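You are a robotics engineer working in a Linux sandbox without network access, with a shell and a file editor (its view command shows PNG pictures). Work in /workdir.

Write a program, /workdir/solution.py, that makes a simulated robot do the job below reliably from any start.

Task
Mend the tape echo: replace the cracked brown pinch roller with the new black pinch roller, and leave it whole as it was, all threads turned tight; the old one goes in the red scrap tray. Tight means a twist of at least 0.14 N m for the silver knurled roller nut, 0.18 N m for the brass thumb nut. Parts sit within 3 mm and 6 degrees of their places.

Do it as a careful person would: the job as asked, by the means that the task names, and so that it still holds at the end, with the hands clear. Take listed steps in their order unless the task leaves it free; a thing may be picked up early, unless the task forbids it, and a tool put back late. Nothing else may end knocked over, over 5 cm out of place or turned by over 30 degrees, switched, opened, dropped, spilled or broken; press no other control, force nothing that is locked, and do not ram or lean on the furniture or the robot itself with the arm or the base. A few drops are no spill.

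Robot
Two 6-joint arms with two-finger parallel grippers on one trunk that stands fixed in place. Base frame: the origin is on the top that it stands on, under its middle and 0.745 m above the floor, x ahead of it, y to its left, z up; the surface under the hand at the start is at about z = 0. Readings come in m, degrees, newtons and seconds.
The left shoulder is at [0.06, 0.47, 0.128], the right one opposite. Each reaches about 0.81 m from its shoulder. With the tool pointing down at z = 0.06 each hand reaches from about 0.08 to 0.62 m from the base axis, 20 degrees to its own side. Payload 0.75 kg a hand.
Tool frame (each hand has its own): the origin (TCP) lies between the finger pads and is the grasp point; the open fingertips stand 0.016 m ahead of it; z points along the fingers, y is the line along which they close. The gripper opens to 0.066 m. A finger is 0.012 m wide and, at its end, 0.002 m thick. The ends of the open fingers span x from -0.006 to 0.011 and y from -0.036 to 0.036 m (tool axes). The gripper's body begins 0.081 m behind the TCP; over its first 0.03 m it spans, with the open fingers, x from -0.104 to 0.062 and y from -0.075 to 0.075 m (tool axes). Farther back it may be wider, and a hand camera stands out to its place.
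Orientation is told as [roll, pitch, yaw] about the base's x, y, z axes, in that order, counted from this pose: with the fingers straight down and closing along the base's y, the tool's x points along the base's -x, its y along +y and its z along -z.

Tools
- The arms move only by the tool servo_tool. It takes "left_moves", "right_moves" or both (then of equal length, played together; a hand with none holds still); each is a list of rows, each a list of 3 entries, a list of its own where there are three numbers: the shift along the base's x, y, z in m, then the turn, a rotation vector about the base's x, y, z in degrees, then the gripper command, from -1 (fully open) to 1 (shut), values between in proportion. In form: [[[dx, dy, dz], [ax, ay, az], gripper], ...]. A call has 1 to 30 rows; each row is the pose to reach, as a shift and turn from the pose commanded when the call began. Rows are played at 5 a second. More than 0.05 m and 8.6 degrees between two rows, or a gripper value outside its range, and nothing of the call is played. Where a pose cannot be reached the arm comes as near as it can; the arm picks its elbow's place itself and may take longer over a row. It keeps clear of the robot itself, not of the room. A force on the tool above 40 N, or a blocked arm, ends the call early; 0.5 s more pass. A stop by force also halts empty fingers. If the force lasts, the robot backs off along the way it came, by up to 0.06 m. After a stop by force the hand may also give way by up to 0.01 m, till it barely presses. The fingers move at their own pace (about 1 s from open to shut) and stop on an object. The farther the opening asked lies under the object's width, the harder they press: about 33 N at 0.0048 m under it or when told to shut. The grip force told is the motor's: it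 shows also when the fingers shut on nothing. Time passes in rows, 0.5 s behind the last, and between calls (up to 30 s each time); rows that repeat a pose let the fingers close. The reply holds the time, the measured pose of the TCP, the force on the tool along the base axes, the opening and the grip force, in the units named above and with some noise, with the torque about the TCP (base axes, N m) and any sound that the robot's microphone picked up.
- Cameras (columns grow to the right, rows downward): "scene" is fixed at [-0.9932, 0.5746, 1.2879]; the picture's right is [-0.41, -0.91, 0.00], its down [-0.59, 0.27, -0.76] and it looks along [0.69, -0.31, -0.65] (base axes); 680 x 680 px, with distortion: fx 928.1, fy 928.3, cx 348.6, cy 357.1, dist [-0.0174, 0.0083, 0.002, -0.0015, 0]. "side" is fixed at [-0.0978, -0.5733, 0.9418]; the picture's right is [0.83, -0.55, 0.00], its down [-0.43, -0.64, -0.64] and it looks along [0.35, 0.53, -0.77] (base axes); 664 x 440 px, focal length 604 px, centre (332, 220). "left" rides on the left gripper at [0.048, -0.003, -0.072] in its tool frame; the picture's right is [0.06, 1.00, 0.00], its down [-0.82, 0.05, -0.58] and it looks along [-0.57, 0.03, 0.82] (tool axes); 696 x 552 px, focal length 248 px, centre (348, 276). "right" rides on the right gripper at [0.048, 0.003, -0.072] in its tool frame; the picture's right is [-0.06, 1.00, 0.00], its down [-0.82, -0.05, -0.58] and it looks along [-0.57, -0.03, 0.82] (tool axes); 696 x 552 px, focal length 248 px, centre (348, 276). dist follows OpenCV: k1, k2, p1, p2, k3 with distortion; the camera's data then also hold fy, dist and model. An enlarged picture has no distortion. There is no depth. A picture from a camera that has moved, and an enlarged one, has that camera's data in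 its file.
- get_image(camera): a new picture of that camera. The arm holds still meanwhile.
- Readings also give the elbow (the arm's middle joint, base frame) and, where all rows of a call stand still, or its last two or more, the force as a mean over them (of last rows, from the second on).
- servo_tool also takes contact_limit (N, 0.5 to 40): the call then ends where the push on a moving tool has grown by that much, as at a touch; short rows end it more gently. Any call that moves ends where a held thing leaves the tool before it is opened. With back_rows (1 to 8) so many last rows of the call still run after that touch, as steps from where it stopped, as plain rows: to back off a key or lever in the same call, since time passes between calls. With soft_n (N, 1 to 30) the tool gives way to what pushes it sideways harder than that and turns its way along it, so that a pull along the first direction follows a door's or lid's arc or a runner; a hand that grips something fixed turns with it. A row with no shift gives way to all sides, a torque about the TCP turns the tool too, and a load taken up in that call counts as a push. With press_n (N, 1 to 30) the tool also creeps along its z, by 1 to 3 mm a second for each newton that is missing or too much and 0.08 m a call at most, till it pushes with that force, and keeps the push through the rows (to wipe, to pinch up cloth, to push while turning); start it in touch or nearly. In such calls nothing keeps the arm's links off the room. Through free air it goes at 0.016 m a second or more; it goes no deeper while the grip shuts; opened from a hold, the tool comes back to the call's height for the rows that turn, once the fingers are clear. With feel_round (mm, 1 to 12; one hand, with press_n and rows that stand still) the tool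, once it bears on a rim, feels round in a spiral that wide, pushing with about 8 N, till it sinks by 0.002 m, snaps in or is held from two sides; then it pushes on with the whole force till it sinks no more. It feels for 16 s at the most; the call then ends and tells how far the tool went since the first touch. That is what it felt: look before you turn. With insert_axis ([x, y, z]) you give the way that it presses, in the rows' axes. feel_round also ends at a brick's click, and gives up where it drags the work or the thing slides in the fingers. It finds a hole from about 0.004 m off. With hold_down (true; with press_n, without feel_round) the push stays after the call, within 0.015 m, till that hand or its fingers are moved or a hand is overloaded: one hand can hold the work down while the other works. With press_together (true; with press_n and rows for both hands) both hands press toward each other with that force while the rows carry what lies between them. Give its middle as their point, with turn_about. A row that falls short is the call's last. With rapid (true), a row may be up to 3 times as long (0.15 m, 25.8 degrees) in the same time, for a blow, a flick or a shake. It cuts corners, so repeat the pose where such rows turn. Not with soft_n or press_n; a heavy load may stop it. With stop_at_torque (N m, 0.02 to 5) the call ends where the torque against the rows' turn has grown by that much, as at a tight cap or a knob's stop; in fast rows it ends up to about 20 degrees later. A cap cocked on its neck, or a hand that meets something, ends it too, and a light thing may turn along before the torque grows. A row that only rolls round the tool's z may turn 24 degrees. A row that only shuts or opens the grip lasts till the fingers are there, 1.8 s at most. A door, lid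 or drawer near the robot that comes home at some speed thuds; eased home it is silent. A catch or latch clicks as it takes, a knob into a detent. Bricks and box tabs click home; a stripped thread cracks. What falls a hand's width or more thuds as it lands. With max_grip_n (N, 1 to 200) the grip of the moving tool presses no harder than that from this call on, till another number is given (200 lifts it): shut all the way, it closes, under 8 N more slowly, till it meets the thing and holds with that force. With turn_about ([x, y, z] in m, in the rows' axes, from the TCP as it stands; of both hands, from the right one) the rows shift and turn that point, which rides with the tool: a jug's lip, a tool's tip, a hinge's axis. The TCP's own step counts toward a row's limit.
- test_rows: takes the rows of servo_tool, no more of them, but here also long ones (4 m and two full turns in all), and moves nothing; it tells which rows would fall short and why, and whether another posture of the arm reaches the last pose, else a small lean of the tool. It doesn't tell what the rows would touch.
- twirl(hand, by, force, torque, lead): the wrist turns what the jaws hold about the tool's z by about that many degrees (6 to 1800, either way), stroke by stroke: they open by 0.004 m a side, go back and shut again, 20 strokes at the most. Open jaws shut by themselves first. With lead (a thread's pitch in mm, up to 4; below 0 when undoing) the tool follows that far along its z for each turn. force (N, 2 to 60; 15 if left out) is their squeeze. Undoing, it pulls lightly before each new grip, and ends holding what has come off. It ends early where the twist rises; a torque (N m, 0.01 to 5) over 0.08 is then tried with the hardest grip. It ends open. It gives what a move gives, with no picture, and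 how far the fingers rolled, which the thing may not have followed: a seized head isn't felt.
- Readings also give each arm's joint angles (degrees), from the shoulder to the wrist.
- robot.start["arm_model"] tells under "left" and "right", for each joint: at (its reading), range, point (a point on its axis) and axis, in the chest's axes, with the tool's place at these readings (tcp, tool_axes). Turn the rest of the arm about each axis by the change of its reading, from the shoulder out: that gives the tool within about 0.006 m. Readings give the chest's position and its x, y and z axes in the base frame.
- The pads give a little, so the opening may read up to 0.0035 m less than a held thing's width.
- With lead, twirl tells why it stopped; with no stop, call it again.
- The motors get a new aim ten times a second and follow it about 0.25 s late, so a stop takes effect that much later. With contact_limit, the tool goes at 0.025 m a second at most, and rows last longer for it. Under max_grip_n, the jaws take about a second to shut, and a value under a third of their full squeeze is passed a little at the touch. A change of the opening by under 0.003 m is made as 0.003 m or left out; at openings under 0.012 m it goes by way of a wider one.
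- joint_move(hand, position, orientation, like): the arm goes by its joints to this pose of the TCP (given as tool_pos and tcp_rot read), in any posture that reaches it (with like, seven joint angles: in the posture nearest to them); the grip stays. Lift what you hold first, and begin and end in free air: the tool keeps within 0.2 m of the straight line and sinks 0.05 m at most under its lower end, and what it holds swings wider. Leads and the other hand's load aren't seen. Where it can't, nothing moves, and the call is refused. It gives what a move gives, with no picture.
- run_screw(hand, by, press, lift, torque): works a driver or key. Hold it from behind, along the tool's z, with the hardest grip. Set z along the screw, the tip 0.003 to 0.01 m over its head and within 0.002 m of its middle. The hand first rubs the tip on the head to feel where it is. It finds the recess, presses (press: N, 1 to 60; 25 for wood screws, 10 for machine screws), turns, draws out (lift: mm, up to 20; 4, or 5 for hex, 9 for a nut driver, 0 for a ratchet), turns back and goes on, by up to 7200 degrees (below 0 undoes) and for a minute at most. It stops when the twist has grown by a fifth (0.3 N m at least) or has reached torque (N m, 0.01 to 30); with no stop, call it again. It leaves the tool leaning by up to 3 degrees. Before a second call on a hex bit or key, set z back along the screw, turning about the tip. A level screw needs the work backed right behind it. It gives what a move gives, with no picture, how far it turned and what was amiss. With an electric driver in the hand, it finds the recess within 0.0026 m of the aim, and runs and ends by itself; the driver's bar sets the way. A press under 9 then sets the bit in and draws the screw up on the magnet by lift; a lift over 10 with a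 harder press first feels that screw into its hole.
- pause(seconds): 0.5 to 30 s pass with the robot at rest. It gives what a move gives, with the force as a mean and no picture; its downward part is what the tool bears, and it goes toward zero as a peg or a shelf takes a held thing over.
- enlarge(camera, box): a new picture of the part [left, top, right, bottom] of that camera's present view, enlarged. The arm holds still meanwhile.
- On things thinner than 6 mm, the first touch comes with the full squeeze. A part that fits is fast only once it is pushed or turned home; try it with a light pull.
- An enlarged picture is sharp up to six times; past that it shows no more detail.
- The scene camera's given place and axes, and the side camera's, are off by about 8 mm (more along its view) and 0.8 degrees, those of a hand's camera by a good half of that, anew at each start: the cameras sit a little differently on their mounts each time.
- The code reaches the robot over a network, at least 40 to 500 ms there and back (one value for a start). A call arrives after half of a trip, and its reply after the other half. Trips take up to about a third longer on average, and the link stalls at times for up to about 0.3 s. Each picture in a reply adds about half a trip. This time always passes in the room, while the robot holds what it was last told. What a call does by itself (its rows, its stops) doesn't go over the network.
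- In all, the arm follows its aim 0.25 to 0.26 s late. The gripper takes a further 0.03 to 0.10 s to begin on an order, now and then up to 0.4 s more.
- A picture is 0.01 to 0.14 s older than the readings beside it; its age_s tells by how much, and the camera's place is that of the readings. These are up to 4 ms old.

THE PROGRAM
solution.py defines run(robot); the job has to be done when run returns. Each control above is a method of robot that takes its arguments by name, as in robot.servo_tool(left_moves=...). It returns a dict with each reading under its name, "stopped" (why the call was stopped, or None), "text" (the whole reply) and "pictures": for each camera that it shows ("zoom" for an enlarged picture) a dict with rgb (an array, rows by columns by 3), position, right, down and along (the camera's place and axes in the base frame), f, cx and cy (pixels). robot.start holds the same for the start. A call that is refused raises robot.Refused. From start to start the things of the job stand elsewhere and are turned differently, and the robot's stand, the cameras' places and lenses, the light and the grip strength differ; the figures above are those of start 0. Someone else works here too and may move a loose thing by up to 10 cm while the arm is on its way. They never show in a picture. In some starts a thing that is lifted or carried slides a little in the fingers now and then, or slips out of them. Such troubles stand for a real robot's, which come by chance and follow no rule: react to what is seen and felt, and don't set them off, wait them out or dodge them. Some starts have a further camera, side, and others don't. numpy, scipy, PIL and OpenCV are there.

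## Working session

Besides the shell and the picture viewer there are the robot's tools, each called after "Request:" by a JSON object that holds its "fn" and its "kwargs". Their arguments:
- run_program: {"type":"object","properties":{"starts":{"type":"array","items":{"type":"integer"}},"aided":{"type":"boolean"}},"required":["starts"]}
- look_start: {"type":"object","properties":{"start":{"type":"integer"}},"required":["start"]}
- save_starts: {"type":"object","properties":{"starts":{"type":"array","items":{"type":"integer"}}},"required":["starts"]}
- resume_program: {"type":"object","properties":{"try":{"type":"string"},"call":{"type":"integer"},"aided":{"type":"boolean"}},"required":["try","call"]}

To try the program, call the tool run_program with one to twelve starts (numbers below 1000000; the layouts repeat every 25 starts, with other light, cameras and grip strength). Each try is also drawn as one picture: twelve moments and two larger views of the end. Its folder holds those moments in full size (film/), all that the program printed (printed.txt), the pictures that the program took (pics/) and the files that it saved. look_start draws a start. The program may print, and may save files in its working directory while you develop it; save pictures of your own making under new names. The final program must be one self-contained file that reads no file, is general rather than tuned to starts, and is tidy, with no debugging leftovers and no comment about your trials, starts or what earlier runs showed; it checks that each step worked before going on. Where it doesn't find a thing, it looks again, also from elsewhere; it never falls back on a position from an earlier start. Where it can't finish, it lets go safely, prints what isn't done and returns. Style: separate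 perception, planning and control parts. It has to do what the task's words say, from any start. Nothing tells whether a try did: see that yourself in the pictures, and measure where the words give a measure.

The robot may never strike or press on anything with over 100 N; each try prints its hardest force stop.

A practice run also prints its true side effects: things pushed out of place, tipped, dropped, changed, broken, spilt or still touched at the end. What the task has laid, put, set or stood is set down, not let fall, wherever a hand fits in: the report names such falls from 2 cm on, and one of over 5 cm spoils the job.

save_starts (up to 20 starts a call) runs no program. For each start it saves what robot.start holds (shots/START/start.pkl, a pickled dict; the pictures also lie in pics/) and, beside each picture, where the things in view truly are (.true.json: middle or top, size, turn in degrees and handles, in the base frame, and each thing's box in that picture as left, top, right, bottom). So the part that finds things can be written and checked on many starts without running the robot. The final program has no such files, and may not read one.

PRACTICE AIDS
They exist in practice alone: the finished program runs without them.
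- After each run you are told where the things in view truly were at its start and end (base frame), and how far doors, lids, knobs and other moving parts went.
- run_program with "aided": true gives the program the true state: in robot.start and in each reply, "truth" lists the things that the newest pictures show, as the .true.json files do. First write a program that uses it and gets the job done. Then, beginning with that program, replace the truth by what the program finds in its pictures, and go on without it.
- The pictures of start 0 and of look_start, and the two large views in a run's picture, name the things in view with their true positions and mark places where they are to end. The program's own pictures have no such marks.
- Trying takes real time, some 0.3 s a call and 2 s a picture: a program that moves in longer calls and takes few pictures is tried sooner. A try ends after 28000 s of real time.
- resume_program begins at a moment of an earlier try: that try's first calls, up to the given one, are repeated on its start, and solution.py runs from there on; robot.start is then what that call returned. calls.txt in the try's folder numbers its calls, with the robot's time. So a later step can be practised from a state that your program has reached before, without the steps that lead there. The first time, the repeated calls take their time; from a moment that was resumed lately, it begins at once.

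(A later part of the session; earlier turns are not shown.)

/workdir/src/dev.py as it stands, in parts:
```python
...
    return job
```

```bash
        self.command = float(np.clip(1 - 2 * opening / FULL_OPENING, -1, 1))

    def grip(self, opening, force=None):
        self.open_to(opening)
        self.play([np.zeros(6)], **({"max_grip_n": force} if force else {}))

    def take_up(self, part):
        self.load, self.held = part, inv(self.pose) @ part.pose
        part.forget()

    def unload(self):
        part, self.load = self.load, None
        part.pose = self.pose @ self.held
        return part
'''
s=s.replace("aims[:13 if len(aims) > 26 else 26]","aims[:26]")
open('f_hand.py','w').write(s)
c=open('c_models.py').read()
c=c.replace('''        self.name, self.home = name, self.pose

''','''        self.name, self.home = name, self.pose
        self.last_pose = None

    def forget(self):
        """It is no longer where it was seen."""
        if self.pose is not None:
            self.last_pose, self.pose = self.pose, None

''',1)
open('c_models.py','w').write(c)
a=open('a_head.py').read().replace('import re\n',''); open('a_head.py','w').write(a)
E
cat > e_plan.py <<'E'

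# ======================================================================
# Planning: grips, places and ways that are clear and within reach
# ======================================================================

SPARE = 0.014              # how much wider than a part the fingers open
GRIP_HEIGHT = 0.018        # the TCP above a disc's lower face
LID_PITCH = np.radians(14)  # lets the camera see the deck's front edge past the held lid

# Places on the deck's top where a disc can wait: clear of the lid, and under it.
OUTER_SLOTS = ((-0.085, -0.060), (-0.085, -0.110))
INNER_SLOTS = ((-0.043, 0.028), (0.040, 0.028), (-0.043, -0.075), (0.040, -0.075), (-0.043, 0.075),
               (0.040, 0.075), (-0.030, 0.113), (0.030, 0.113), (0.030, -0.113))


def robot_solids(frame):
    """The mast and the arms' bases, with the room that the robot keeps around them."""
    solids = [column((0, 0), 0.055, 0.11), column((0, 0), 0.042, 0.7)]
    for y in (-0.47, 0.47):
        solids += [column((0.06, y), 0.088, 0.165), column((0.06, y), 0.062, 0.3)]
    return [Solid(frame @ solid.pose, solid.half, solid.height, solid.radius) for solid in solids]


def clearance(points, solids):
    """For each set of points, its least distance from the solids."""
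    return np.min([np.maximum(*solid.gaps(points)) for solid in solids], axis=(0, -1))


def grips(part):
    """The ways to hold a part: tool poses in its frame, each with its cost."""
    if isinstance(part, Lid):
        middle = (0, 0, part.height + 0.012)
        return [(down_pose(middle, yaw, pitch) @ pose((-0.003, 0, -0.008)), cost)
                for yaw, pitch, cost in ((0, LID_PITCH, 0), (0, 0, 3), (0, -0.4, 4), (np.pi, -LID_PITCH, 5))]
    if isinstance(part, Box):
        return [(down_pose((0, 0, part.height - 0.004), yaw, pitch), 6 * abs(pitch))
                for yaw in (np.pi / 2, -np.pi / 2) for pitch in (0, 0.3, -0.3)]
    ways = []
    for pitch in np.radians([0, 15, -15, 30, -30, 45, -45]):
        tool = down_pose((0, 0, part.height / 2), 0, pitch) @ pose((-0.004 * (pitch != 0), 0, 0))
        lowest = carry(tool, BLADE_TIP)[:, 2].min()
        tool = backed(tool, (GRIP_HEIGHT - FINGERTIP - lowest) / np.cos(pitch))
        ways += [(flat_pose((0, 0, 0), yaw) @ tool, 1.5 * (pitch != 0) + abs(pitch))
                 for yaw in np.radians(np.arange(0, 360, 15))]
    return ways


def best_tool(hand, options, part, bench, roll=0.0):
    """Of tool poses with costs, the cheapest that is clear and within reach, and its cost; or None."""
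    tools = np.array([tool for tool, _ in options])
    points = gripper_points(min(part.width + SPARE, FULL_OPENING)) @ tools[:, :3, :3].transpose(0, 2, 1)
    points = points + tools[:, None, :3, 3]
    solids = [solid for solid in bench.solids(part) + robot_solids(hand.frame)
              if solid.gaps(tools[0, :3, 3])[0] < 0.2] or [DECK_BODY]
    free = (clearance(points, solids) > 0.0005) & (points[..., 2].min(1) > -0.004)
    crowding = np.clip(1 - clearance(points + [0, 0, 0.006], solids) / 0.0075, 0, 1)
    costs = [cost + 1.5 * lean_of(tool) + 3 * crowded + 0.2 * abs(hand.roll_at(tool) - roll)
             for (tool, cost), crowded in zip(options, crowding)]
    for k in np.argsort(costs):
        upright = tools[k][2, 2] < -np.cos(np.radians(50))
        if free[k] and upright and hand.reaches(tools[k]) and hand.reaches(raised(tools[k], 0.02)):
            return tools[k], costs[k]
    return None


def plan_grip(hand, part, place, bench, shunned=(), roll=0.0):
    """How to take a part at a pose, away from the tool poses at which that has failed."""
    options = [(place @ grip, cost) for grip, cost in grips(part)]
    for failed in shunned:
        options = [(tool, cost + 2 * (tool[:3, 1] @ failed[:3, 1]) ** 8) for tool, cost in options]
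    return best_tool(hand, options, part, bench, roll)


def plan_put(hand, place, bench, roll=0.0):
    """How to hold the load so that it lies at a pose; a disc may lie turned any way."""
    yaws = np.radians(np.arange(0, 360, 15)) if isinstance(hand.load, Disc) else [0]
    options = [(place @ flat_pose((0, 0, 0), yaw) @ inv(hand.held), 0) for yaw in yaws]
    return best_tool(hand, options, hand.load, bench, roll)


def free_slots(part, bench):
    """The places on the deck where a disc can wait without being in the way."""
    needs_lid_on = part in bench.thumb_nuts or bench.lid.at_home
    places = [pose((*slot, DECK_TOP)) for slot in OUTER_SLOTS + (() if needs_lid_on else INNER_SLOTS)]
    others = [other for other in bench.parts if other is not part and other.pose is not None]
    return [place for place in places
            if all(other.gaps(place[:3, 3])[0] > part.radius + 0.012 or other.top < DECK_TOP for other in others)]


def table_spots(hand, part, bench):
    """Poses on the bare table that have room for a part, the handiest first."""
    places = hand.shoulder * [1, 1, 0] + grid((-0.52, 0.52), (-0.52, 0.52), 0.012)
    distance = np.linalg.norm((places - hand.shoulder)[:, :2], axis=1)
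    places = places[(distance > 0.2) & (distance < 0.5) & (bench.table.room_at(places) > part.extent.min())]
    others = [other for other in bench.parts if other is not part and other.pose is not None]
    inside = grid(*np.outer(part.extent, (-1, 1)), 0.012)
    spots = []
    for yaw in np.radians([0, 20, -20, 45, -45, 70, -70]) if isinstance(part, Box) else [0]:
        points = places[:, None] + carry(flat_pose((0, 0, 0), yaw), inside)
        room = bench.table.room_at(points).min(1)
        for other in others + [DECK_BODY]:
            wanted = 0.045 if other is bench.new_roller else 0.015
            room = np.minimum(room, other.gaps(points)[0].min(1) - wanted)
        cost = np.linalg.norm(places, axis=1) + 0.03 * abs(yaw) + 12 * np.clip(0.035 - room, 0, 1)
        spots += [(cost[k], flat_pose(places[k], yaw)) for k in np.flatnonzero(room > 0.008)]
    return [spot for _, spot in sorted(spots, key=lambda spot: spot[0])[:300:5]]


def plan_rest(hand, part, bench):
    """Where to lay the load aside so that the same hand can take it again."""
    slots = free_slots(part, bench) if isinstance(part, Disc) else []
    slots.sort(key=lambda place: norm(place[:3, 3] - hand.position) + 0.1 * (tuple(place[:2, 3]) in OUTER_SLOTS))
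    for places in (lambda: slots, lambda: table_spots(hand, part, bench)):
        for place in places():
            if plan_put(hand, place, bench):
                again = plan_grip(hand, part, place, bench)
                if again and again[1] < 2.2:
                    return place
    return None


def plan_handover(giver, taker, part, bench):
    """The place on the deck where one hand best leaves its load for the other."""
    offers = []
    for place in free_slots(part, bench):
        put = plan_put(giver, place, bench)
        grip = put and plan_grip(taker, part, place, bench)
        if grip:
            offers.append((put[1] + grip[1] + 3 * norm(place[:3, 3] - taker.shoulder), place))
    return min(offers, key=lambda offer: offer[0])[1] if offers else None


def passing_height(hand, goal, bench):
    """How high the TCP has to be for the gripper and its load to pass over everything on the way."""
    points = gripper_points(max(hand.opening, (1 - hand.command) / 2 * FULL_OPENING))
    if hand.load:
        points = np.vstack([points, carry(hand.held, hand.load.hull()), hand.held[:3, 3]])
    start = hand.pose
    leg = twist(goal, start)
    rolled = hand.roll_at(goal) - hand.joints[5]
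    if abs(rolled) > np.pi:
        spins = [-rolled * share for share in np.linspace(0, 1, 40)]
        tools = [twisted(start, np.r_[leg[:3] * k / 39, 0, 0, spin]) for k, spin in enumerate(spins)]
    else:
        tools = [twisted(start, leg * share) for share in np.linspace(0, 1, 12 + int(norm(leg[:2]) / 0.01))]
    swept = np.vstack([carry(at_height(tool, 0), points) for tool in tools])
    floor = np.full(len(swept), 0.035 if norm(leg[:2]) > 0.04 else -0.01)
    for solid in bench.solids():
        near = solid.gaps(swept * [1, 1, 0] + [0, 0, solid.position[2]])[0] < 0.012
        floor[near] = np.maximum(floor[near], solid.top)
    return (floor - swept[:, 2]).max() + 0.009
E
python3 - <<'E'
import os; os.chdir('/workdir/src')
c=open('c_models.py').read()
c=c.replace('''                      self.old_roller, self.new_roller, self.tray]
''','''                      self.old_roller, self.new_roller, self.tray]
        self.nuts = [*self.thumb_nuts, self.roller_nut]
        self.table = None
''')
open('c_models.py','w').write(c)
E
cat > g_work.py <<'E'

# ======================================================================
# Control: what one hand can do, checking by sight and by feel
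# ======================================================================

# Places in the base frame from which a hand surveys its side of the table, and where it rests.
LOOKOUTS = {"right": ((0.24, -0.17), (0.36, -0.40), (0.30, -0.58), (0.35, -0.17), (0.16, -0.20), (0.26, -0.04),
                      (0.44, -0.45), (0.40, -0.66)),
            "left": ((0.28, 0.22), (0.30, 0.08), (0.38, 0.30), (0.20, 0.14), (0.32, 0.45), (0.42, 0.16))}
RESTS = {"right": (0.30, -0.45, 0.30), "left": (0.28, 0.42, 0.30)}
LOOKOUT_HEIGHT, LOOKOUT_PITCH = 0.29, 0.25

PITCH = 0.001              # of all three threads
THREAD_TURNS = 6.4
STROKE = 165.0             # the wrist rolls between plus and minus so many degrees


class Worker:
    """A hand and its camera at work on the bench."""

    def __init__(self, robot, side, bench):
        self.hand, self.bench = Hand(robot, side), bench
        self.shunned = []

    # ---- moving about

    def travel(self, goal):
        """Goes up, over and down to a pose in free air."""
        hand = self.hand
        height = passing_height(hand, goal, self.bench)
        if hand.position[2] < height - 0.002:
            hand.move(hand.eased(at_height(hand.pose, height)), speed=0.012 if hand.load else 0.025)
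        if hand.adrift:
            hand.anchor()
        over = [hand.eased(at_height(goal, height))] if goal[2, 3] < height else []
        hand.move(*over, goal, speed=0.028 if hand.load else 0.035)
        if hand.miss(goal) > 0.015:
            hand.adrift = True
            raise Setback("the arm fell short")

    def lookout(self, place):
        return self.hand.eased(self.hand.frame @ down_pose((*place, LOOKOUT_HEIGHT), 0, LOOKOUT_PITCH))

    def rest(self):
        self.travel(self.hand.frame @ down_pose(RESTS[self.hand.side], 0))

    # ---- seeing

    def find_mount(self):
        """Finds how the camera sits on the hand, from where it sees the open fingers."""
        hand = self.hand
        fit = Fit(hand.look(masked=False), finger_edges, inv(hand.told_mount),
                  [0.005, 0.004, 0.006, 0.006, 0.006, 0.006], hand.told_mount[:3, 3]).search(COARSE[1:]).refine()
        if fit.share > 0.7:
            hand.mount = inv(fit.pose)
        return fit.share > 0.7

    def _adopt(self, fit):
        """Takes the hand's pose from a fit of the deck."""
        fit.picture.camera = inv(fit.pose)
        self.hand.frame = fit.picture.camera @ inv(self.hand.modelled @ self.hand.mount)

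    def see_deck(self, picture):
        for spread, blurs, share in (([0.002] * 3 + [0.012] * 3, FINE, 0.62), ([0.01] * 3 + [0.05] * 3, COARSE, 0.75)):
            fit = fit_in(picture, self.bench.deck_model, np.eye(4), spread, self.hand.position, blurs)
            if fit.share > share and fit.matched > 25 and fit.doubt < 0.0028:
                self._adopt(fit)
                return True
        return False

    def search_deck(self, views):
        hand = self.hand
        for view in views:
            hand.move(hand.eased(at_height(hand.pose, max(hand.position[2], 0.26))), view)
            picture = hand.look()
            fit = find_deck(picture, self.bench, carry(hand.frame, grid((0.08, 0.55), (-0.5, 0.3), 0.012)))
            if fit:
                self._adopt(fit)
                return
        raise Setback("the tape echo is not in sight")

    def calibrate(self, views):
        """Finds the joints' offsets from how the deck looks in several postures."""
        hand, sightings, mount = self.hand, [], self.hand.mount
        deck = inv(hand.frame)

        def misses(x):
            level = flat_pose((deck[0, 3] + x[6], deck[1, 3] + x[7], 0), yaw_of(deck) + x[8])
            off = [twist(hand.arm.forward(joints + x[:6])[0], level @ camera @ inv(pose((*x[9:], 0)) @ mount))
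                   for joints, camera in sightings]
            return np.r_[(off / np.repeat([0.001, 0.008], 3)).ravel(),
                         x / [0.02, 0.015, 0.02, 0.05, 0.05, 0.04, 0.04, 0.04, 0.1, 0.001, 0.0005]]

        for view in views:
            if view is not None:
                hand.move(hand.eased(view))
            picture = hand.look()
            if self.see_deck(picture):
                sightings.append((hand.joints, picture.camera))
                found = least_squares(misses, np.zeros(11), loss="soft_l1").x
                hand.offsets, hand.mount = found[:6], pose((*found[9:], 0)) @ mount
                hand.frame = picture.camera @ inv(hand.modelled @ hand.mount)
        if len(sightings) < 2:
            raise Setback("the tape echo could not be measured")

    def see_load(self, picture):
        """Measures how the load sits in the fingers."""
        hand, part = self.hand, self.hand.load
        fit = (fit_part(picture, part, hand.pose @ hand.held, 0.002, 0.002, 0.05)
               or fit_part(picture, part, hand.pose @ hand.held, 0.006, 0.005, 0.25, COARSE[2:]))
        if fit:
            hand.held = inv(hand.pose) @ fit.place
        if isinstance(part, Disc) and self.holds_square:
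            middle = carry(hand.held, (0, 0, part.height))
            hand.held = pose(middle, FINGERS_DOWN) @ pose((0, 0, -part.height))
        picture.cover(carry(hand.pose @ hand.held, part.hull()))

    @property
    def holds_square(self):
        return lean_of(self.hand.held) < np.radians(5)

    def observe(self):
        """Takes a picture and corrects by it the load's place in the fingers and the hand's place at the deck."""
        picture = self.hand.look()
        if self.hand.load:
            self.see_load(picture)
        self.sure = DECK_BODY.gaps(self.hand.position)[0] < 0.06 and self.see_deck(picture)
        return picture

    def _note(self, part, place):
        """Notes a part's pose, evened out where it plainly lies flat or on its pin."""
        if lean_of(place) < np.radians(7 if isinstance(part, Disc) else 2.5):
            place = levelled(place @ pose((0, 0, part.height))) @ pose((0, 0, -part.height))
            support = self.bench.support(place[None, :3, 3], part)[0]
            if support > 0 and abs(place[2, 3] - support) < 0.004:
                place = at_height(place, support)
        part.pose = place

    def see(self, part):
        """Looks whether a part is about where it is thought to be, and notes where it is."""
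        picture = self.observe()
        fit = (fit_part(picture, part, part.pose, 0.003, 0.001 if self.sure else 0.004, 0.05)
               or fit_part(picture, part, part.pose, 0.012, 0.005, 0.2, COARSE[2:]))
        if fit:
            self._note(part, fit.place)
        else:
            part.forget()
        return bool(fit)

    def spot(self, part, picture, around):
        """Searches the newest picture for a part, checking each likely place in an enlarged picture."""
        for guess in likely_poses(picture, part, self.bench, around, 0.3):
            times = min(6, 42 * norm(guess[:3, 3] - picture.camera[:3, 3]) / picture.f / part.extent.max())
            close = self.hand.enlarge(picture, guess[:3, 3], times) if times > 1.3 else picture
            fit = fit_part(close, part, guess, 0.006, 0.006, 0.2, COARSE)
            if fit and fit.share > 0.68:
                self._note(part, fit.place)
                return True
        return False

    def search(self, part):
        """Looks for a part from above where it last was, and then from all over this side of the table."""
        hand = self.hand
        views = [self.lookout(place) for place in LOOKOUTS[hand.side]]
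        if part.last_pose is not None:
            last = part.last_pose[:3, 3]
            near = [hand.eased(down_pose((*last[:2], height), hand.bearing(last) + side, LOOKOUT_PITCH))
                    for height, side in ((0.2, 0), (0.24, 1.6), (0.24, -1.6))]
            views = [view for view in near if hand.reaches(view) and norm((last - hand.shoulder)[:2]) > 0.17] \
                + sorted(views, key=lambda view: norm(view[:3, 3] - last))
        for view in views:
            self.travel(view)
            if self.spot(part, self.observe(), view[:3, 3]):
                return
        raise Setback(f"the {part.name} is not in sight")

    # ---- taking and leaving

    def reach_for(self, part, roll=0.0):
        """Brings the open fingers around a part."""
        hand = self.hand
        hand.open_to(part.width + SPARE)
        for _ in range(5):
            if part.pose is None:
                self.search(part)
            expected = part.pose
            plan = plan_grip(hand, part, expected, self.bench, self.shunned, roll)
            if not plan:
                raise Setback(f"the {hand.side} hand has no way to take the {part.name}")
            grip = inv(expected) @ plan[0]
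            self.travel(hand.eased(backed(plan[0], 0.05)))
            if not self.see(part) or norm(twist(part.pose, expected) * np.repeat([1, 0.06], 3)) > 0.012:
                continue
            hand.settle(backed(part.pose @ grip, part.grip_depth + 0.006), 0.001)
            if self.see(part):
                break
        else:
            raise Setback(f"the {part.name} does not stay in sight")
        goal = part.pose @ grip
        hand.settle(backed(goal, part.grip_depth + 0.005), 0.0007)
        self.shunned.append(goal)
        if hand.advance(goal[:3, 3] - hand.position, 0.008) > 0.004:
            raise Setback(f"the fingers met something at the {part.name}")
        hand.settle(goal, 0.0006, 3)

    def close_on(self, part, force):
        self.hand.grip(0, force)
        if abs(self.hand.opening - part.width) > 0.003:
            self.hand.grip(part.width + SPARE)
            raise Setback(f"the fingers did not close on the {part.name}")
        self.shunned.clear()

    def pick(self, part):
        self.reach_for(part)
        self.close_on(part, 25)
        self.hand.take_up(part)

    def line_up(self, place, hover, tolerance, roll=0.0):
        """Brings the load to just above a pose, and corrects that by sight."""
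        hand = self.hand
        plan = plan_put(hand, place, self.bench, roll)
        if not plan:
            raise Setback(f"the {hand.side} hand has no way to put the {hand.load.name} there")
        self.travel(hand.eased(raised(plan[0], hover + 0.008)))
        for last in (False, False, False, False, True):
            self.observe()
            goal = place @ inv(hand.held)
            if isinstance(hand.load, Disc):
                goal = place @ flat_pose((0, 0, 0), yaw_of(plan[0]) - yaw_of(goal)) @ inv(hand.held)
            goal = raised(goal, hover)
            if last or hand.miss(goal) < 1.5 * tolerance:
                return goal
            hand.settle(goal, tolerance)

    def lower_to(self, height, step=0.005, overshoot=0.001):
        """Lowers the load till it is at a height or is held up; gives how far above that height it is."""
        now = (self.hand.pose @ self.hand.held)[2, 3]
        return self.hand.advance((0, 0, height - now), step, overshoot) if now > height else now - height

    def let_go(self):
        hand = self.hand
        part = hand.unload()
        hand.grip(part.width + SPARE)
        hand.move(hand.eased(backed(hand.pose, 0.05)), speed=0.015)
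        return part

    def put(self, place):
        """Sets the load down on a level surface and looks that it stays there."""
        self.line_up(place, 0.012, 0.0015)
        if self.lower_to(place[2, 3] - (0.0005 if self.sure else 0.008), 0.004) > 0.018:
            raise Setback(f"something is in the way of the {self.hand.load.name}")
        part = self.let_go()
        if not self.see(part):
            self.search(part)

    # ---- threads

    def regrip(self, nut, to):
        """Opens the fingers, rolls the wrist back and centres the hand on a nut again."""
        hand = self.hand
        hand.open_to(nut.width + 0.009)
        hand.roll(to, wait=1)
        self.observe()
        hand.settle(down_pose(nut.position + [0, 0, GRIP_HEIGHT], yaw_of(hand.pose)), 0.0007, 3)

    def unscrew(self, nut):
        """Turns a nut off its thread, and ends holding it."""
        hand = self.hand
        self.reach_for(nut, np.radians(STROKE - 15))
        self.close_on(nut, 30)
        turns = 0.0
        for _ in range(14):
            share = (hand.joints[5] + np.radians(STROKE)) / (2 * np.pi)
            hand.open_to(0)
            hand.roll(-STROKE, wait=1, lift=PITCH * share, max_grip_n=30 if turns < 1 else 20)
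            turns += share
            nut.pose = raised(nut.home, PITCH * min(turns, THREAD_TURNS))
            if turns > THREAD_TURNS + 0.4:
                gripping = hand.pose
                if hand.advance((0, 0, 0.005), 0.004) < 0.002:
                    nut.pose = hand.pose @ inv(gripping) @ nut.pose
                    hand.take_up(nut)
                    return
                hand.move(gripping)
            self.regrip(nut, STROKE)
        raise Setback(f"the {nut.name} does not come off")

    def slip_on(self, entry, tip, roll=0.0):
        """Lowers the load onto its pins till it is as low as the entry pose; tip is where it would rest on them."""
        hand = self.hand
        for aside in ((0, 0), (0, 0), (1, 0), (-1, 0), (0, 1), (0, -1)):
            place = pose(0.0012 * np.r_[aside, 0]) @ entry
            self.line_up(place, tip - entry[2, 3] + 0.003, 0.0003, roll)
            caught = max(entry[2, 3], tip - 0.004)
            if self.lower_to(caught) < 0.0015 and self.lower_to(entry[2, 3], 0.007) < 0.002:
                return
        raise Setback(f"the {hand.load.name} does not go on")
E
python3 - <<'E'
import os; os.chdir('/workdir/src')
c=open('c_models.py').read()
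c=c.replace("        self.width = 2 * radius - 0.001\n","        self.width, self.grip_depth = 2 * radius - 0.001, height - 0.002\n")
c=c.replace("        self.width = 2 * half[0] - 0.001\n","        self.width, self.grip_depth = 2 * half[0] - 0.001, 0.02\n")
c=c.replace("        self.width = 2 * self.HANDLE[1]\n","        self.width, self.grip_depth = 2 * self.HANDLE[1], 0.02\n")
open('c_models.py','w').write(c)
E
cat > h_job.py <<'E'

# ======================================================================
# The job
# ======================================================================

ATTEMPTS = 5


class Repair:
    """The steps of the repair. Each of them can be begun again after a setback."""

    def __init__(self, robot):
        self.bench = Bench()
        self.right, self.left = Worker(robot, "right", self.bench), Worker(robot, "left", self.bench)

    def steps(self):
        bench = self.bench
        upper = [*bench.thumb_nuts, bench.lid, bench.cover, bench.roller_nut, bench.spacer]
        return ([("find the tape echo, the new roller and the tray", self.survey)]
                + [(f"take off the {part.name}", partial(self.set_aside, part)) for part in upper]
                + [("put the old roller in the scrap tray", self.scrap_old_roller)]
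                + [(f"fit the {part.name}", partial(self.fit, part)) for part in [bench.new_roller] + upper[::-1]]
                + [("take the hands away", self.right.rest)])

    def survey(self):
        right, left, bench = self.right, self.left, self.bench
        for worker, view in ((left, down_pose(RESTS["left"], 0)), (right, right.lookout(LOOKOUTS["right"][0]))):
            worker.hand.anchor()
            worker.hand.move(view)
            if not worker.find_mount():
                raise Setback("the fingers are not in sight")
        right.search_deck([right.lookout(place) for place in LOOKOUTS["right"]])
        places = ((-0.01, -0.05, 0.22), (-0.02, 0.01, 0.20), (0, -0.07, 0.19), (-0.01, -0.02, 0.19))
        right.calibrate([None] + [down_pose(place, right.hand.bearing(np.array(place)) - roll)
                                  for place, roll in zip(places, np.radians([50, 150, -50, -150]))])
        pictures = []
        for place in LOOKOUTS["right"][:3]:
            right.travel(right.lookout(place))
            pictures.append(right.hand.look())
            if bench.new_roller.pose is None:
                right.spot(bench.new_roller, pictures[-1], right.hand.position)
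        bench.table = TableMap(pictures)
        if bench.new_roller.pose is None:
            right.search(bench.new_roller)
        right.rest()
        left.hand.frame = right.hand.frame
        shoulder = left.hand.shoulder * [1, 1, 0]
        views = []
        for reach, side, height in ((0.5, 1.0, 0.25), (0.46, 1.9, 0.25), (0.5, -1.2, 0.23)):
            place = shoulder * max(0.1, 1 - reach / norm(shoulder)) + [0, 0, height]
            views.append(left.hand.eased(down_pose(place, left.hand.bearing(place) + side, 0.2)))
        left.search_deck(views)
        left.calibrate([None] + views[1:])
        left.search(bench.tray)
        left.rest()

    def take(self, worker, part):
        """Gets a part into a hand."""
        if worker.hand.load is part:
            return
        on_thread = part in self.bench.nuts and part.pose is not None and norm((part.position - part.home[:3, 3])[:2]) < 0.003
        if on_thread:
            worker.unscrew(part)
        else:
            worker.pick(part)

    def set_aside(self, part):
        self.take(self.right, part)
        place = plan_rest(self.right.hand, part, self.bench)
        if place is None:
            raise Setback(f"there is no room to lay the {part.name} aside")
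        self.right.put(place)

    def scrap_old_roller(self):
        right, left, roller, tray = self.right, self.left, self.bench.old_roller, self.bench.tray
        self.take(right, roller)
        place = plan_handover(right.hand, left.hand, roller, self.bench)
        right.put(place)
        right.rest()
        self.take(left, roller)
        left.travel(left.hand.eased(down_pose(tray.position + [0, 0, 0.13], left.hand.bearing(tray.position))))
        if not left.see(tray):
            left.search(tray)
        left.put(raised(levelled(tray.pose), tray.FLOOR))
        left.rest()

    def fit(self, part):
        right, bench = self.right, self.bench
        self.take(right, part)
        if isinstance(part, Disc):
            right.travel(raised(right.hand.pose, 0.02))
            right.observe()
            if not right.holds_square:
                self.set_aside(part)
                self.take(right, part)
        if part in bench.nuts:
            right.slip_on(raised(part.home, PITCH * THREAD_TURNS), STUD_TOP if part in bench.thumb_nuts else SPINDLE_TOP, np.radians(-120))
            right.screw_down(part)
        elif part is bench.cover:
            right.slip_on(raised(part.home, 0.008), 0.08)
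            right.lower_to(DECK_TOP - 0.003, 0.012, 0.012)
        elif part is bench.lid:
            right.slip_on(part.home, STUD_TOP - part.height + 0.003)
        else:
            right.slip_on(part.home, SPINDLE_TOP)
        right.let_go()
        if not (right.see(part) and part.at_home):
            raise Setback(f"the {part.name} is not in its place")
E
cat > dev.py <<'E'

import pickle as _pickle, functools as _ft, traceback as _tb
class Logged:
    def __init__(self, robot, n=0):
        self._r = robot; self.start = robot.start; self.Refused = robot.Refused
        self._f = open('log.pkl','wb'); self.n = n; self.truth = {}; self.depth=0
        self._t = open('trace.txt','w'); self.clock = 0; self.npic=0
        self._dump('start', {}, robot.start)
        globals()['DEV'] = self
    def _dump(self, name, kw, r):
        rr = {k:v for k,v in r.items() if k!='pictures'}
        rr['pictures'] = {c:{a:b for a,b in p.items() if a!='rgb'} for c,p in r.get('pictures',{}).items()}
        _pickle.dump((self.n,name,kw,rr), self._f); self._f.flush()
        self.clock = r.get('clock', self.clock)
        self.truth = r.get('truth') or self.truth
    def note(self, *a):
        a=['['+' '.join('%.1f'%v for v in np.ravel(x))+']' if isinstance(x,(np.ndarray,list)) else ('%.3g'%x if isinstance(x,float) else x) for x in a]
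        print(self.n,'%.0fs'%self.clock,' '*self.depth,*a,file=self._t,flush=True)
    def __getattr__(self, name):
        def call(**kw):
            self.n += 1
            r = getattr(self._r,name)(**kw)
            self._dump(name,kw,r)
            extra=[l for l in r['text'].split('\n') if l and not l.startswith(('left_','right_','clock','chest','left joints','right joints','taken')) and 'of its own' not in l and not r.get('pictures')]
            if r['stopped'] or extra: self.note('<'+name+'>', 'STOP '+str(r['stopped']) if r['stopped'] else '', ' | '.join(x for x in extra if x!=r['stopped'] and str(r['stopped']) not in x)[:300])
            return r
        return call
def mm(tw): return np.r_[tw[:3]*1000,np.degrees(tw[3:])]
def _pp(T): return 'None' if T is None else '(%.1f %.1f %.1f y%.0f l%.1f)'%(*(T[:3,3]*1000),np.degrees(yaw_of(T)),np.degrees(lean_of(T)))
def _hs(h): r=h.reply; d=h.side; return '%s %s F%s Mz%.2f w%.1f g%.0f'%(d[0],_pp(h.pose),np.round(r[d+'_ft_force']).astype(int).tolist(),r[d+'_moment'][2],1000*r[d+'_gripper_width'],r[d+'_grasp_force'])
def _wrap(owner,name,after=None,before=None):
    f=getattr(owner,name) if owner else globals()[name]
    @_ft.wraps(f)
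    def g(*a,**k):
        if before: DEV.note('>'+name,before(*a,**k)); DEV.depth+=1
        n0=DEV.n
        try: r=f(*a,**k)
        finally:
            if before: DEV.depth-=1
        if after:
            t=after(r,DEV.n-n0,*a,**k)
            if t: DEV.note(name,*t)
        return r
    if owner: setattr(owner,name,g)
    else: globals()[name]=g
_wrap(None,'fit_in',lambda f,n,p,model,*a:(getattr(getattr(model,'__self__',0),'name','deck'),mm(f.state),'m%d s%.2f d%.1f'%(f.matched,f.share,f.doubt*1000)))
_wrap(Hand,'settle',lambda r,n,h,g,*a,**k: n and (n,mm(h.error(g))))
_wrap(Hand,'advance',lambda r,n,h,s,*a,**k:(n,'of %.1f left %.1f'%(norm(s)*1e3,r*1e3),_hs(h)))
_wrap(Hand,'roll',lambda r,n,h,*a,**k:('q6 %.1f lead %.1f'%(np.degrees(h.joints[5]),np.degrees(h.lead[5])),_hs(h)))
_wrap(Hand,'grip',lambda r,n,h,*a,**k:(_hs(h),))
_wrap(Worker,'travel',lambda r,n,w,g:(n,_pp(g),'miss %.1f'%(1e3*w.hand.miss(g))))
_wrap(Worker,'see_load',lambda r,n,w,p:('held',_pp(w.hand.held)))
_wrap(Worker,'_note',lambda r,n,w,p,T:(p.name,_pp(p.pose)))
_wrap(Worker,'calibrate',lambda r,n,w,v:(np.degrees(w.hand.offsets),mm(twist(w.hand.mount,w.hand.told_mount)),_pp(inv(w.hand.frame))))
_wrap(Worker,'find_mount',lambda r,n,w:(r,mm(twist(w.hand.mount,w.hand.told_mount))))
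for _n in ('reach_for','search','unscrew'): _wrap(Worker,_n,None,lambda w,p,*a:p.name)
for _n in ('put','slip_on'): _wrap(Worker,_n,None,lambda w,p,*a:_pp(p))
class _P(_pickle.Pickler):
    def persistent_id(s,o):
        if isinstance(o,Logged): return 'robot'
        if isinstance(o,type) and globals().get(o.__name__) is o and o.__module__==__name__: return o.__name__
class _U(_pickle.Unpickler):
    def persistent_load(s,i): return DEV if i=='robot' else globals()[i]
def checkpoint(job,k):
    job.right.hand.grip((1-job.right.hand.command)/2*FULL_OPENING)
    _P(open('ck%d.pkl'%k,'wb')).dump((DEV.n,job)); DEV.note('CHECKPOINT',k)
def restore(robot,path):
    Logged(robot); n,job=_U(open(path,'rb')).load(); DEV.n=n
    for w in (job.right,job.left): w.hand._take(robot.start)
    return job
E
cat > x1.py <<'E'

def screw_down(self, nut):
    hand=self.hand; hand.unload(); turns=0
    for k in range(10):
        q0=hand.joints[5]; share=(np.radians(STROKE)-q0)/2/np.pi
        hand.open_to(0)
        if k: hand.grip(0,20)
        stop=hand.roll(STROKE,rate=23.5 if turns<4.5 else 12,lift=-PITCH*share,stop_at_torque=.1)
        turns+=(hand.joints[5]-q0)/2/np.pi
        DEV.note('turns',turns)
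        nut.pose=raised(nut.home,PITCH*max(0,THREAD_TURNS-turns))
        if stop and turns>4:
            for j in range(14):
                if abs(hand._reading('moment')[2])>.36: break
                hand.roll(np.degrees(hand.joints[5]+hand.lead[5])+2)
            break
        self.regrip(nut,-STROKE)
    hand.take_up(nut)
Worker.screw_down=screw_down
def run(robot):
    job=Repair(Logged(robot))
    for k,(name,step) in enumerate(job.steps()):
        DEV.note('=====',k,name)
        try: step()
        except Exception as e:
            DEV.note(_tb.format_exc()); print('failed',name,repr(e)[:200]); return
        checkpoint(job,k+1)
E
cd .. && cat > build.sh <<'E'
#!/bin/bash
cd /workdir/src; cat a_head.py b_edges.py c_models.py d_find.py e_plan.py f_hand.py g_work.py h_job.py "$@" > ../solution.py
E
./build.sh dev.py x1.py && python3 -m pyflakes solution.py 2>/dev/null | head; python3 -c "import solution"
```

```text
(no output)
```

```bash
cd /workdir && wc -l src/*.py solution.py && ./build.sh dev.py x1.py && python3 -c "import solution; print('ok')"
grep -n "self.sure" src/g_work.py | head -3; sed -i 's/        self.shunned = \[\]$/        self.shunned = []      # tool poses at which taking a part has failed\n        self.sure = False      # whether the newest picture fixed the hand at the deck/' src/g_work.py && ./build.sh dev.py x1.py && cd src && git add -A >/dev/null && git -c user.name=x -c user.email=x@x commit -qm "first full structure" && echo done
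```

```text
    95 src/a_head.py
   175 src/b_edges.py
   256 src/c_models.py
   103 src/d_find.py
    70 src/dev.py
   151 src/e_plan.py
   319 src/f_hand.py
   297 src/g_work.py
   108 src/h_job.py
    27 src/x1.py
  1601 solution.py
  3202 total
ok
127:        self.sure = DECK_BODY.gaps(self.hand.position)[0] < 0.06 and self.see_deck(picture)
142:        fit = (fit_part(picture, part, part.pose, 0.003, 0.001 if self.sure else 0.004, 0.05)
250:        if self.lower_to(place[2, 3] - (0.0005 if self.sure else 0.008), 0.004) > 0.018:bash: git: command not found
```

```bash
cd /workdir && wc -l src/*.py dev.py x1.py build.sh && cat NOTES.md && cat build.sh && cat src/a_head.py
```

```text
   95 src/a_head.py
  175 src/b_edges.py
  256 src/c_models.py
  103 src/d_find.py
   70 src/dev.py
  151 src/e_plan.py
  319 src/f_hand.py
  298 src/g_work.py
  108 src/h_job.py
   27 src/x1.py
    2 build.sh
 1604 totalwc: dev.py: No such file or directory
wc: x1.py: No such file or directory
```

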